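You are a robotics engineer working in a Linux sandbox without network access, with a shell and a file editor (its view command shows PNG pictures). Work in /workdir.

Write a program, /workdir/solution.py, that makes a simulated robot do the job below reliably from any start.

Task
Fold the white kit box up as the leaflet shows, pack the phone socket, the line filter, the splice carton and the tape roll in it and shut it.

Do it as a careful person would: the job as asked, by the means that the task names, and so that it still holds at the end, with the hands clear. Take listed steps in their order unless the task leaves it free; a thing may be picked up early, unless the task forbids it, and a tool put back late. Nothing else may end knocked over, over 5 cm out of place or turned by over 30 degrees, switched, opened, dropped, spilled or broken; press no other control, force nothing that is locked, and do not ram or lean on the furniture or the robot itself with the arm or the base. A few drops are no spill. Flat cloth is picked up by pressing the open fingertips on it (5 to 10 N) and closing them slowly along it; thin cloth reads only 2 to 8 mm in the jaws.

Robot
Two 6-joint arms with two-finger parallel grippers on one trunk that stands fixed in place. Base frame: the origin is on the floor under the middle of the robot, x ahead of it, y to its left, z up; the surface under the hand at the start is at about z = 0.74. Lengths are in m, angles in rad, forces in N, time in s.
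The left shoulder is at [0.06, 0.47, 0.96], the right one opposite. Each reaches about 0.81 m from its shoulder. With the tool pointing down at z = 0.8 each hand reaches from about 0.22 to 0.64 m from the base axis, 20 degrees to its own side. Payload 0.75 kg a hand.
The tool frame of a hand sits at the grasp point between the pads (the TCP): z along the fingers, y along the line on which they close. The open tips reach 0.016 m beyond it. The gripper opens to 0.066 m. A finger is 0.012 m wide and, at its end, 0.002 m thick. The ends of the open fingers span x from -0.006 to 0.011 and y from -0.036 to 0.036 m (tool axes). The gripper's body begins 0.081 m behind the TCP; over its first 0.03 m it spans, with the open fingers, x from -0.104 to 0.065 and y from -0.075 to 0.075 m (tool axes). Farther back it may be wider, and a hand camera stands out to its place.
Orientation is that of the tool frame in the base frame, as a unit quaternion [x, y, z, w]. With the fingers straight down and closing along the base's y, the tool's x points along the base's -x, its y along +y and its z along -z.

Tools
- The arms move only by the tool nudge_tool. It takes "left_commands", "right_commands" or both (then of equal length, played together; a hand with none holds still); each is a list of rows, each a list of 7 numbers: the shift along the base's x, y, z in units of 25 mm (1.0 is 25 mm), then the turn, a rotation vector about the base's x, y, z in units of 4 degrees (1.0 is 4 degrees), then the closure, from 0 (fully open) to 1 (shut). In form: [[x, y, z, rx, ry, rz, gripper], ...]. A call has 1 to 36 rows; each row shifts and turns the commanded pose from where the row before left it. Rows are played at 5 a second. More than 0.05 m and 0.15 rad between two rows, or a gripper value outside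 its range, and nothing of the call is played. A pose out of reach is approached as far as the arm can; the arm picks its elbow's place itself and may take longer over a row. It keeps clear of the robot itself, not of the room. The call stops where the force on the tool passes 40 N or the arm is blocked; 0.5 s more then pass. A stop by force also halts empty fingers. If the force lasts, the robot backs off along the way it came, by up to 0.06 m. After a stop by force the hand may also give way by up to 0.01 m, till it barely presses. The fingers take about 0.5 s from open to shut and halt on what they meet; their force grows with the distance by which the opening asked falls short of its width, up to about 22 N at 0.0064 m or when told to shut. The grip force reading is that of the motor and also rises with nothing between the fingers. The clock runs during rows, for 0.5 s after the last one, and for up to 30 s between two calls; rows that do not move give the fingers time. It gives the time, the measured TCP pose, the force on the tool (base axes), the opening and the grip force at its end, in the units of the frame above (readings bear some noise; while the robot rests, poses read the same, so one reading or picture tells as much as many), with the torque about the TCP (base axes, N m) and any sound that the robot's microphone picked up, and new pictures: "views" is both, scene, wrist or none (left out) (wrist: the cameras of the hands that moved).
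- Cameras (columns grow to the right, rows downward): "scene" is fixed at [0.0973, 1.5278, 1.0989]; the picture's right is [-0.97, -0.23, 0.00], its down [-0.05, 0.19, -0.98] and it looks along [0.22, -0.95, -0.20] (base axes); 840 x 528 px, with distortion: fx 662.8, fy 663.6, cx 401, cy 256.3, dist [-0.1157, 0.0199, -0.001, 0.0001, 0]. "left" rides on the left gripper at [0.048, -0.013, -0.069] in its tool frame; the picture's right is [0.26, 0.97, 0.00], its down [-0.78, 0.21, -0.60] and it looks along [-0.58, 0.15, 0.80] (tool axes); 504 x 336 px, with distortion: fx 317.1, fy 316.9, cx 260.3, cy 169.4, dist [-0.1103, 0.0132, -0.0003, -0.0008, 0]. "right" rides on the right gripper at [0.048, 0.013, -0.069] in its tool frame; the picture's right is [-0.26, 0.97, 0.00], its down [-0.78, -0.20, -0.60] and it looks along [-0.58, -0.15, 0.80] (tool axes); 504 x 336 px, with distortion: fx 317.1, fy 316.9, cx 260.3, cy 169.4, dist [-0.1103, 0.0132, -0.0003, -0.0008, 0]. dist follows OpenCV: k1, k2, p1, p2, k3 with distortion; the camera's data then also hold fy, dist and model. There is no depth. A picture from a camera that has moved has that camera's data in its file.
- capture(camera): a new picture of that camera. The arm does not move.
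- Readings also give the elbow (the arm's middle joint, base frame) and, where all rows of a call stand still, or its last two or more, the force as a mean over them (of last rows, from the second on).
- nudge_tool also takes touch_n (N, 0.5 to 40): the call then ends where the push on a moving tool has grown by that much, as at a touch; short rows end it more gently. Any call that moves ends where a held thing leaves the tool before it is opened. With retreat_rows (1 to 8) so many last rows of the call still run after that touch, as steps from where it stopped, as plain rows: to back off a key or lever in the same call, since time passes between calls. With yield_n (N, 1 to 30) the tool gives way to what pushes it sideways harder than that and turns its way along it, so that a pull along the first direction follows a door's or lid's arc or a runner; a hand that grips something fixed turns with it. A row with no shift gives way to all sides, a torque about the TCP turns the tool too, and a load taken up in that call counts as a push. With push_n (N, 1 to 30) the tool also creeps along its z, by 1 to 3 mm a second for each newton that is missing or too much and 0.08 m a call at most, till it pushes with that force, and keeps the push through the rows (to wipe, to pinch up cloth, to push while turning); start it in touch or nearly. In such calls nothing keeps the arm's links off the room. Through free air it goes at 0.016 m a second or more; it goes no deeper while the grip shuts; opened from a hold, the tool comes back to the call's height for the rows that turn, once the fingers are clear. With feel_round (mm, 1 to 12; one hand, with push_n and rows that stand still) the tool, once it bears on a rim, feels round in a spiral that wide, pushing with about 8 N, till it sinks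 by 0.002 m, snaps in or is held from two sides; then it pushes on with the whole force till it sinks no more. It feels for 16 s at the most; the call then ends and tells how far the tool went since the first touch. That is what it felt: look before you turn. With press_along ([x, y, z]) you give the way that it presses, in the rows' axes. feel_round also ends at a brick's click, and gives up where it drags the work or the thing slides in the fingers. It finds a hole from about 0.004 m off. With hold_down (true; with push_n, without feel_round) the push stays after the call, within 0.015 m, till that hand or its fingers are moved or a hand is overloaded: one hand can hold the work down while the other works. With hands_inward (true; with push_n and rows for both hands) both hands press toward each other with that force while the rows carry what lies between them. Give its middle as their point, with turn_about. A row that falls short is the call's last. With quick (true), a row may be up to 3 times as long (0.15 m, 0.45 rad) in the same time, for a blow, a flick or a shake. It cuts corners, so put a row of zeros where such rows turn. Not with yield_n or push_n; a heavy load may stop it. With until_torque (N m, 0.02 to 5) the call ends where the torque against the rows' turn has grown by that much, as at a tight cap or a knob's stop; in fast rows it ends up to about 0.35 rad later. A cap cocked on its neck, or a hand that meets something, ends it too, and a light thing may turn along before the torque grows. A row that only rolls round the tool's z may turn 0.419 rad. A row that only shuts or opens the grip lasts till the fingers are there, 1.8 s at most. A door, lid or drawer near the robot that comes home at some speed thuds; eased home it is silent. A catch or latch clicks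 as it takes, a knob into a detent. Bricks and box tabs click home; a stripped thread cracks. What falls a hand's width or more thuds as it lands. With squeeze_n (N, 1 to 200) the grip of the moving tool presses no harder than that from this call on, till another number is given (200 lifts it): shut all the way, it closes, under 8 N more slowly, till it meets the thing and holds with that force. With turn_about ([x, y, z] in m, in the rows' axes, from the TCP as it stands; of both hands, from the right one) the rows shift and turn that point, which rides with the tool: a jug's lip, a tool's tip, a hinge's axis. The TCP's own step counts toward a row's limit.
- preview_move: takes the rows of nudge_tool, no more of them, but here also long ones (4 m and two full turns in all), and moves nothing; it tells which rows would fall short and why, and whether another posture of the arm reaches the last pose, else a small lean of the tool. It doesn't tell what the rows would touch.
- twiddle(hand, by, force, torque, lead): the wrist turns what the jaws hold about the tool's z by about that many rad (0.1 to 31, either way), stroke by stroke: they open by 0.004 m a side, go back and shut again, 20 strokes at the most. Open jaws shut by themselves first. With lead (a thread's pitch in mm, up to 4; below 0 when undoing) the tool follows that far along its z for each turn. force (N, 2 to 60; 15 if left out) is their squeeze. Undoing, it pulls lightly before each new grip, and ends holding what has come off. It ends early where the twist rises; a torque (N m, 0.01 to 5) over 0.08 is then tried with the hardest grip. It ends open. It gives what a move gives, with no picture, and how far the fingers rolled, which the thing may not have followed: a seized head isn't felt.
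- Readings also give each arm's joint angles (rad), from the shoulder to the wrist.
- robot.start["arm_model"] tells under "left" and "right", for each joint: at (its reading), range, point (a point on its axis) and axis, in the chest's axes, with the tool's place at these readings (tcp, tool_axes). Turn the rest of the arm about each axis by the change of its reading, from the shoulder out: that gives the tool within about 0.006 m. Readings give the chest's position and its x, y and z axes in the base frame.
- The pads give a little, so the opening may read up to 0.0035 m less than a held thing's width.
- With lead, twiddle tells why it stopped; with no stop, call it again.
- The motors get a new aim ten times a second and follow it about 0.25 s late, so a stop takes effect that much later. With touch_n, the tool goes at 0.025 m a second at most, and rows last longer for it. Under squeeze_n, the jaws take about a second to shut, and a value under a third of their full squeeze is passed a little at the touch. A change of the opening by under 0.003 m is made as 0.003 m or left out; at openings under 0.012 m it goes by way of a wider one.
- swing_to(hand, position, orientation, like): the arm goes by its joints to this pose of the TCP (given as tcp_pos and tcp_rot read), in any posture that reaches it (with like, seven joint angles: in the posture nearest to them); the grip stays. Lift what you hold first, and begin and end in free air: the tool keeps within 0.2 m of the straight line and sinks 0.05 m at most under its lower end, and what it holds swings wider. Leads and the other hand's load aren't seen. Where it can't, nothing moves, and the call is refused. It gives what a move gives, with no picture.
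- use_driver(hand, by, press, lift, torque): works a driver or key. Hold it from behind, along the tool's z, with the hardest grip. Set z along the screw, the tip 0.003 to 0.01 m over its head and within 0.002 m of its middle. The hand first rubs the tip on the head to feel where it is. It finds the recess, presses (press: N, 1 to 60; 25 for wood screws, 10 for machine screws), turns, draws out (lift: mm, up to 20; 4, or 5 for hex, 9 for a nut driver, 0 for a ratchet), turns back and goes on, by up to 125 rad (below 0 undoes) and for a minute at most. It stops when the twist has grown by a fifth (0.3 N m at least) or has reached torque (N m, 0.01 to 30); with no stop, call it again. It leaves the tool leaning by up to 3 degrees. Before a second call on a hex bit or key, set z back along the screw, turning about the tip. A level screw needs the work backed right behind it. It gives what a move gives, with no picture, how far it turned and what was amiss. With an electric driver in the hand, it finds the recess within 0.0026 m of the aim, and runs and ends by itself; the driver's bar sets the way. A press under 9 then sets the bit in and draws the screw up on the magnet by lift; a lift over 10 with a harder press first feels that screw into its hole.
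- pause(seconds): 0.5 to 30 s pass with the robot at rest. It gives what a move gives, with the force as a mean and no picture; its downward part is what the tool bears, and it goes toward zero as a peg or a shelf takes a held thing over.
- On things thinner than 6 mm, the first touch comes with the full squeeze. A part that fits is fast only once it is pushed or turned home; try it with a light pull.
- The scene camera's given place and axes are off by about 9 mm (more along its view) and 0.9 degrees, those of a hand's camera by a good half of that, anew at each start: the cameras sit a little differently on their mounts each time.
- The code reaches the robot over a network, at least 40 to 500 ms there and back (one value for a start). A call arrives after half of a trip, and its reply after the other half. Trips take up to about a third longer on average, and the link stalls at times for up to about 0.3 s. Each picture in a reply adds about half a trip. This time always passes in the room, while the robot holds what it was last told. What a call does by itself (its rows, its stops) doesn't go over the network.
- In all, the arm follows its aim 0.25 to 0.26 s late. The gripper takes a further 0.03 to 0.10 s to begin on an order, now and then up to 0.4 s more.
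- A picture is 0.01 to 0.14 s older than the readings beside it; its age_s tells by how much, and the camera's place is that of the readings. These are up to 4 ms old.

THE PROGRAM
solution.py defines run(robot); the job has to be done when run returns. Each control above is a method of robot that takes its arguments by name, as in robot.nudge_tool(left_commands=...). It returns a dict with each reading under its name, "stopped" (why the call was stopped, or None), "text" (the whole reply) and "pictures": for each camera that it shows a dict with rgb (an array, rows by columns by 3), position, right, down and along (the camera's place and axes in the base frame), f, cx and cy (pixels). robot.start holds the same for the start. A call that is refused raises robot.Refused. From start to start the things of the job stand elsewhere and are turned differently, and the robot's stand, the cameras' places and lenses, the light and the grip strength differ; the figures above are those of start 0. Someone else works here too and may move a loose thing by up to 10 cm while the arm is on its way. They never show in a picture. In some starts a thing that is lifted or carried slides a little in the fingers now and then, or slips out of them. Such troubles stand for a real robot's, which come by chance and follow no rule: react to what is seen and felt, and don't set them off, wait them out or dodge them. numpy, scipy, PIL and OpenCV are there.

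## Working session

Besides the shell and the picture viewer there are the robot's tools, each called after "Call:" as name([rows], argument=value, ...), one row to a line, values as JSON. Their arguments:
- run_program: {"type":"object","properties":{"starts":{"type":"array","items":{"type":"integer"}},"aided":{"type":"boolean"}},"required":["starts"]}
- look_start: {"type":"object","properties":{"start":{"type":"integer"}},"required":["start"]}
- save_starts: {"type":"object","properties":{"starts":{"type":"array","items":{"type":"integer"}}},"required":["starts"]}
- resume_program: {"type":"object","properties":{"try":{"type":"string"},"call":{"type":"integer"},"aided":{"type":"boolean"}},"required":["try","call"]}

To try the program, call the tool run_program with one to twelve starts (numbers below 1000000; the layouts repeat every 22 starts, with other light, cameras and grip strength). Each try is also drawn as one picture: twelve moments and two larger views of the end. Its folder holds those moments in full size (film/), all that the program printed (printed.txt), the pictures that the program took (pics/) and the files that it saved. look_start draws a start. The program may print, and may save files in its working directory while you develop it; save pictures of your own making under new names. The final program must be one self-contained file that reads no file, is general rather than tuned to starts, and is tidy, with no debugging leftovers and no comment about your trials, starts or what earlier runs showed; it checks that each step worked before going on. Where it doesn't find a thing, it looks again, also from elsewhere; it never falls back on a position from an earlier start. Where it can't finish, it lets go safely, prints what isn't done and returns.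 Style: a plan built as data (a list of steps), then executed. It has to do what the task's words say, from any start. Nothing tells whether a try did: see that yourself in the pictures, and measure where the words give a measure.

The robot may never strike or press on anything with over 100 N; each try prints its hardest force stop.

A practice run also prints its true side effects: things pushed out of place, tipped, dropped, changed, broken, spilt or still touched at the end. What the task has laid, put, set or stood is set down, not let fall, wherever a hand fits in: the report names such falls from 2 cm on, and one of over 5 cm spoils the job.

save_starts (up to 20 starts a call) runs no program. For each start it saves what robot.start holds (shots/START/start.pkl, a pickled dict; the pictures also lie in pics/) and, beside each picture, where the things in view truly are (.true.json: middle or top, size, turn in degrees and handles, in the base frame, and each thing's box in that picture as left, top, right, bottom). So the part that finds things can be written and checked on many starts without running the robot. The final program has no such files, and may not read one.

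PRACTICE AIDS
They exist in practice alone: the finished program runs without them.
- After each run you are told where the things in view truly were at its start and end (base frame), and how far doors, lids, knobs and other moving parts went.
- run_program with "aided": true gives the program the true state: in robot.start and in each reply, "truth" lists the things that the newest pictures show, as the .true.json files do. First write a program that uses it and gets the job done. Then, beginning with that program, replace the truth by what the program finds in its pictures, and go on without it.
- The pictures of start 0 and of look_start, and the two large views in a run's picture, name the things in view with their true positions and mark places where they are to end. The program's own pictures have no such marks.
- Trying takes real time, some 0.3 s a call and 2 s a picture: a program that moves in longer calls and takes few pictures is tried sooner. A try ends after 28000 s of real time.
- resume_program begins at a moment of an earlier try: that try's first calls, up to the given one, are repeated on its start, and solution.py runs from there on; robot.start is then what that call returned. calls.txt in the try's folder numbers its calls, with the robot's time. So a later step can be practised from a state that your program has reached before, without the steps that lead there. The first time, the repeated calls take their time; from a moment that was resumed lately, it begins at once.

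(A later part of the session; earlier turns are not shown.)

View /workdir/runs/074_start685/film.png

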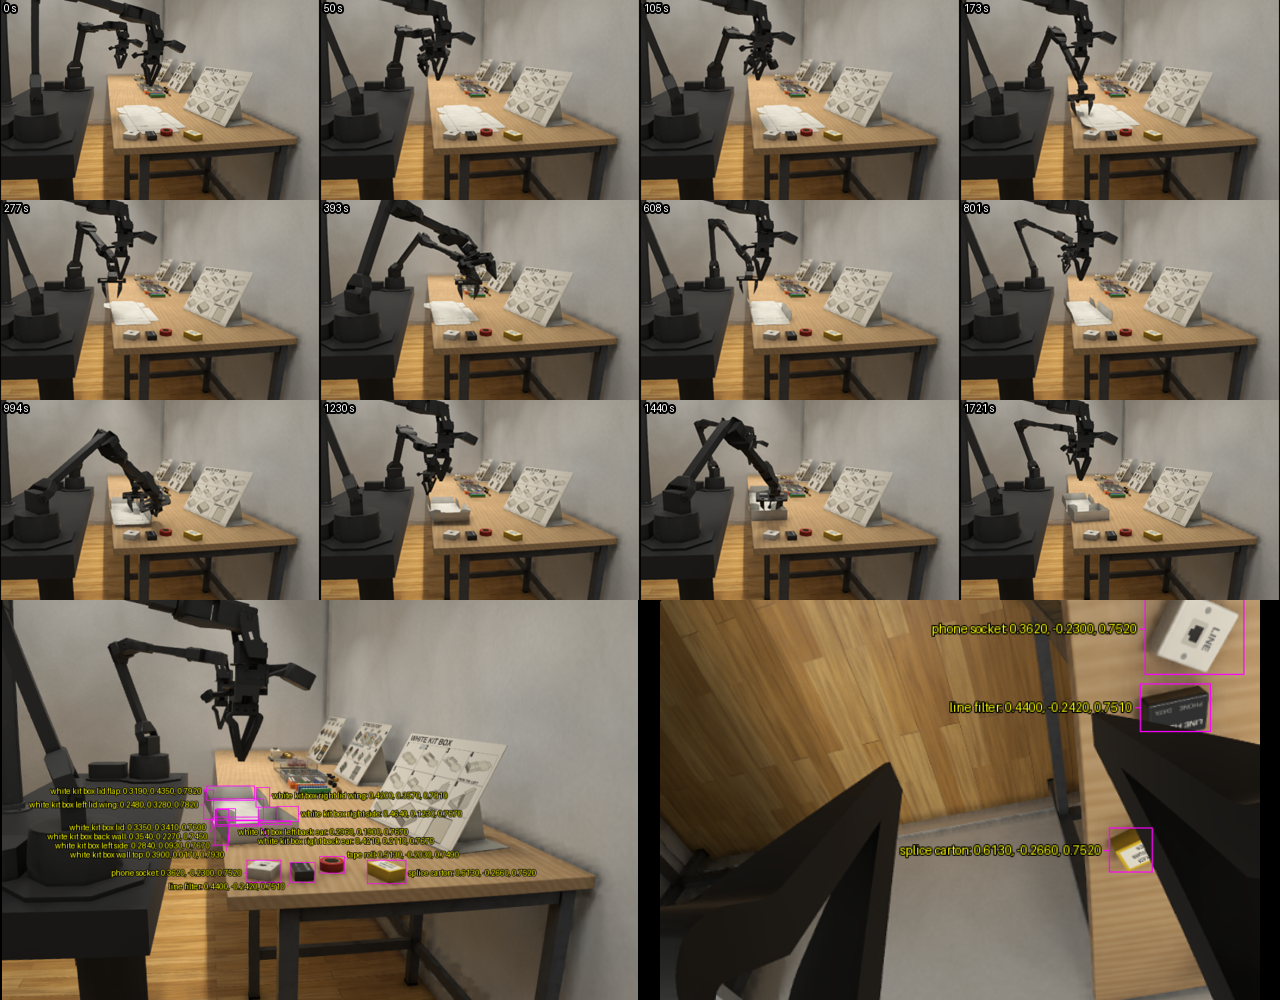

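View /workdir/runs/074_start692/film.png

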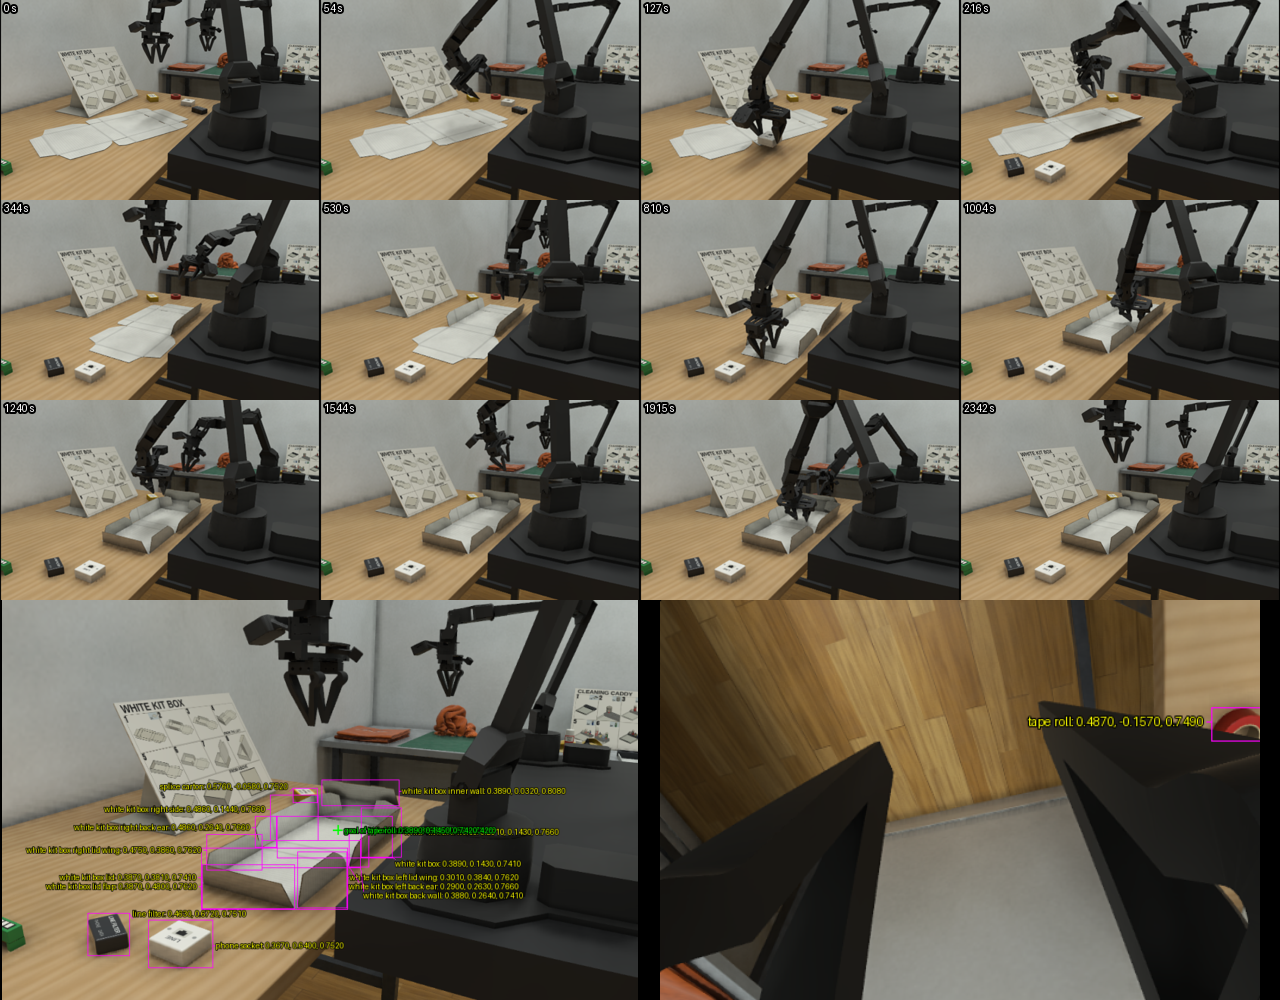

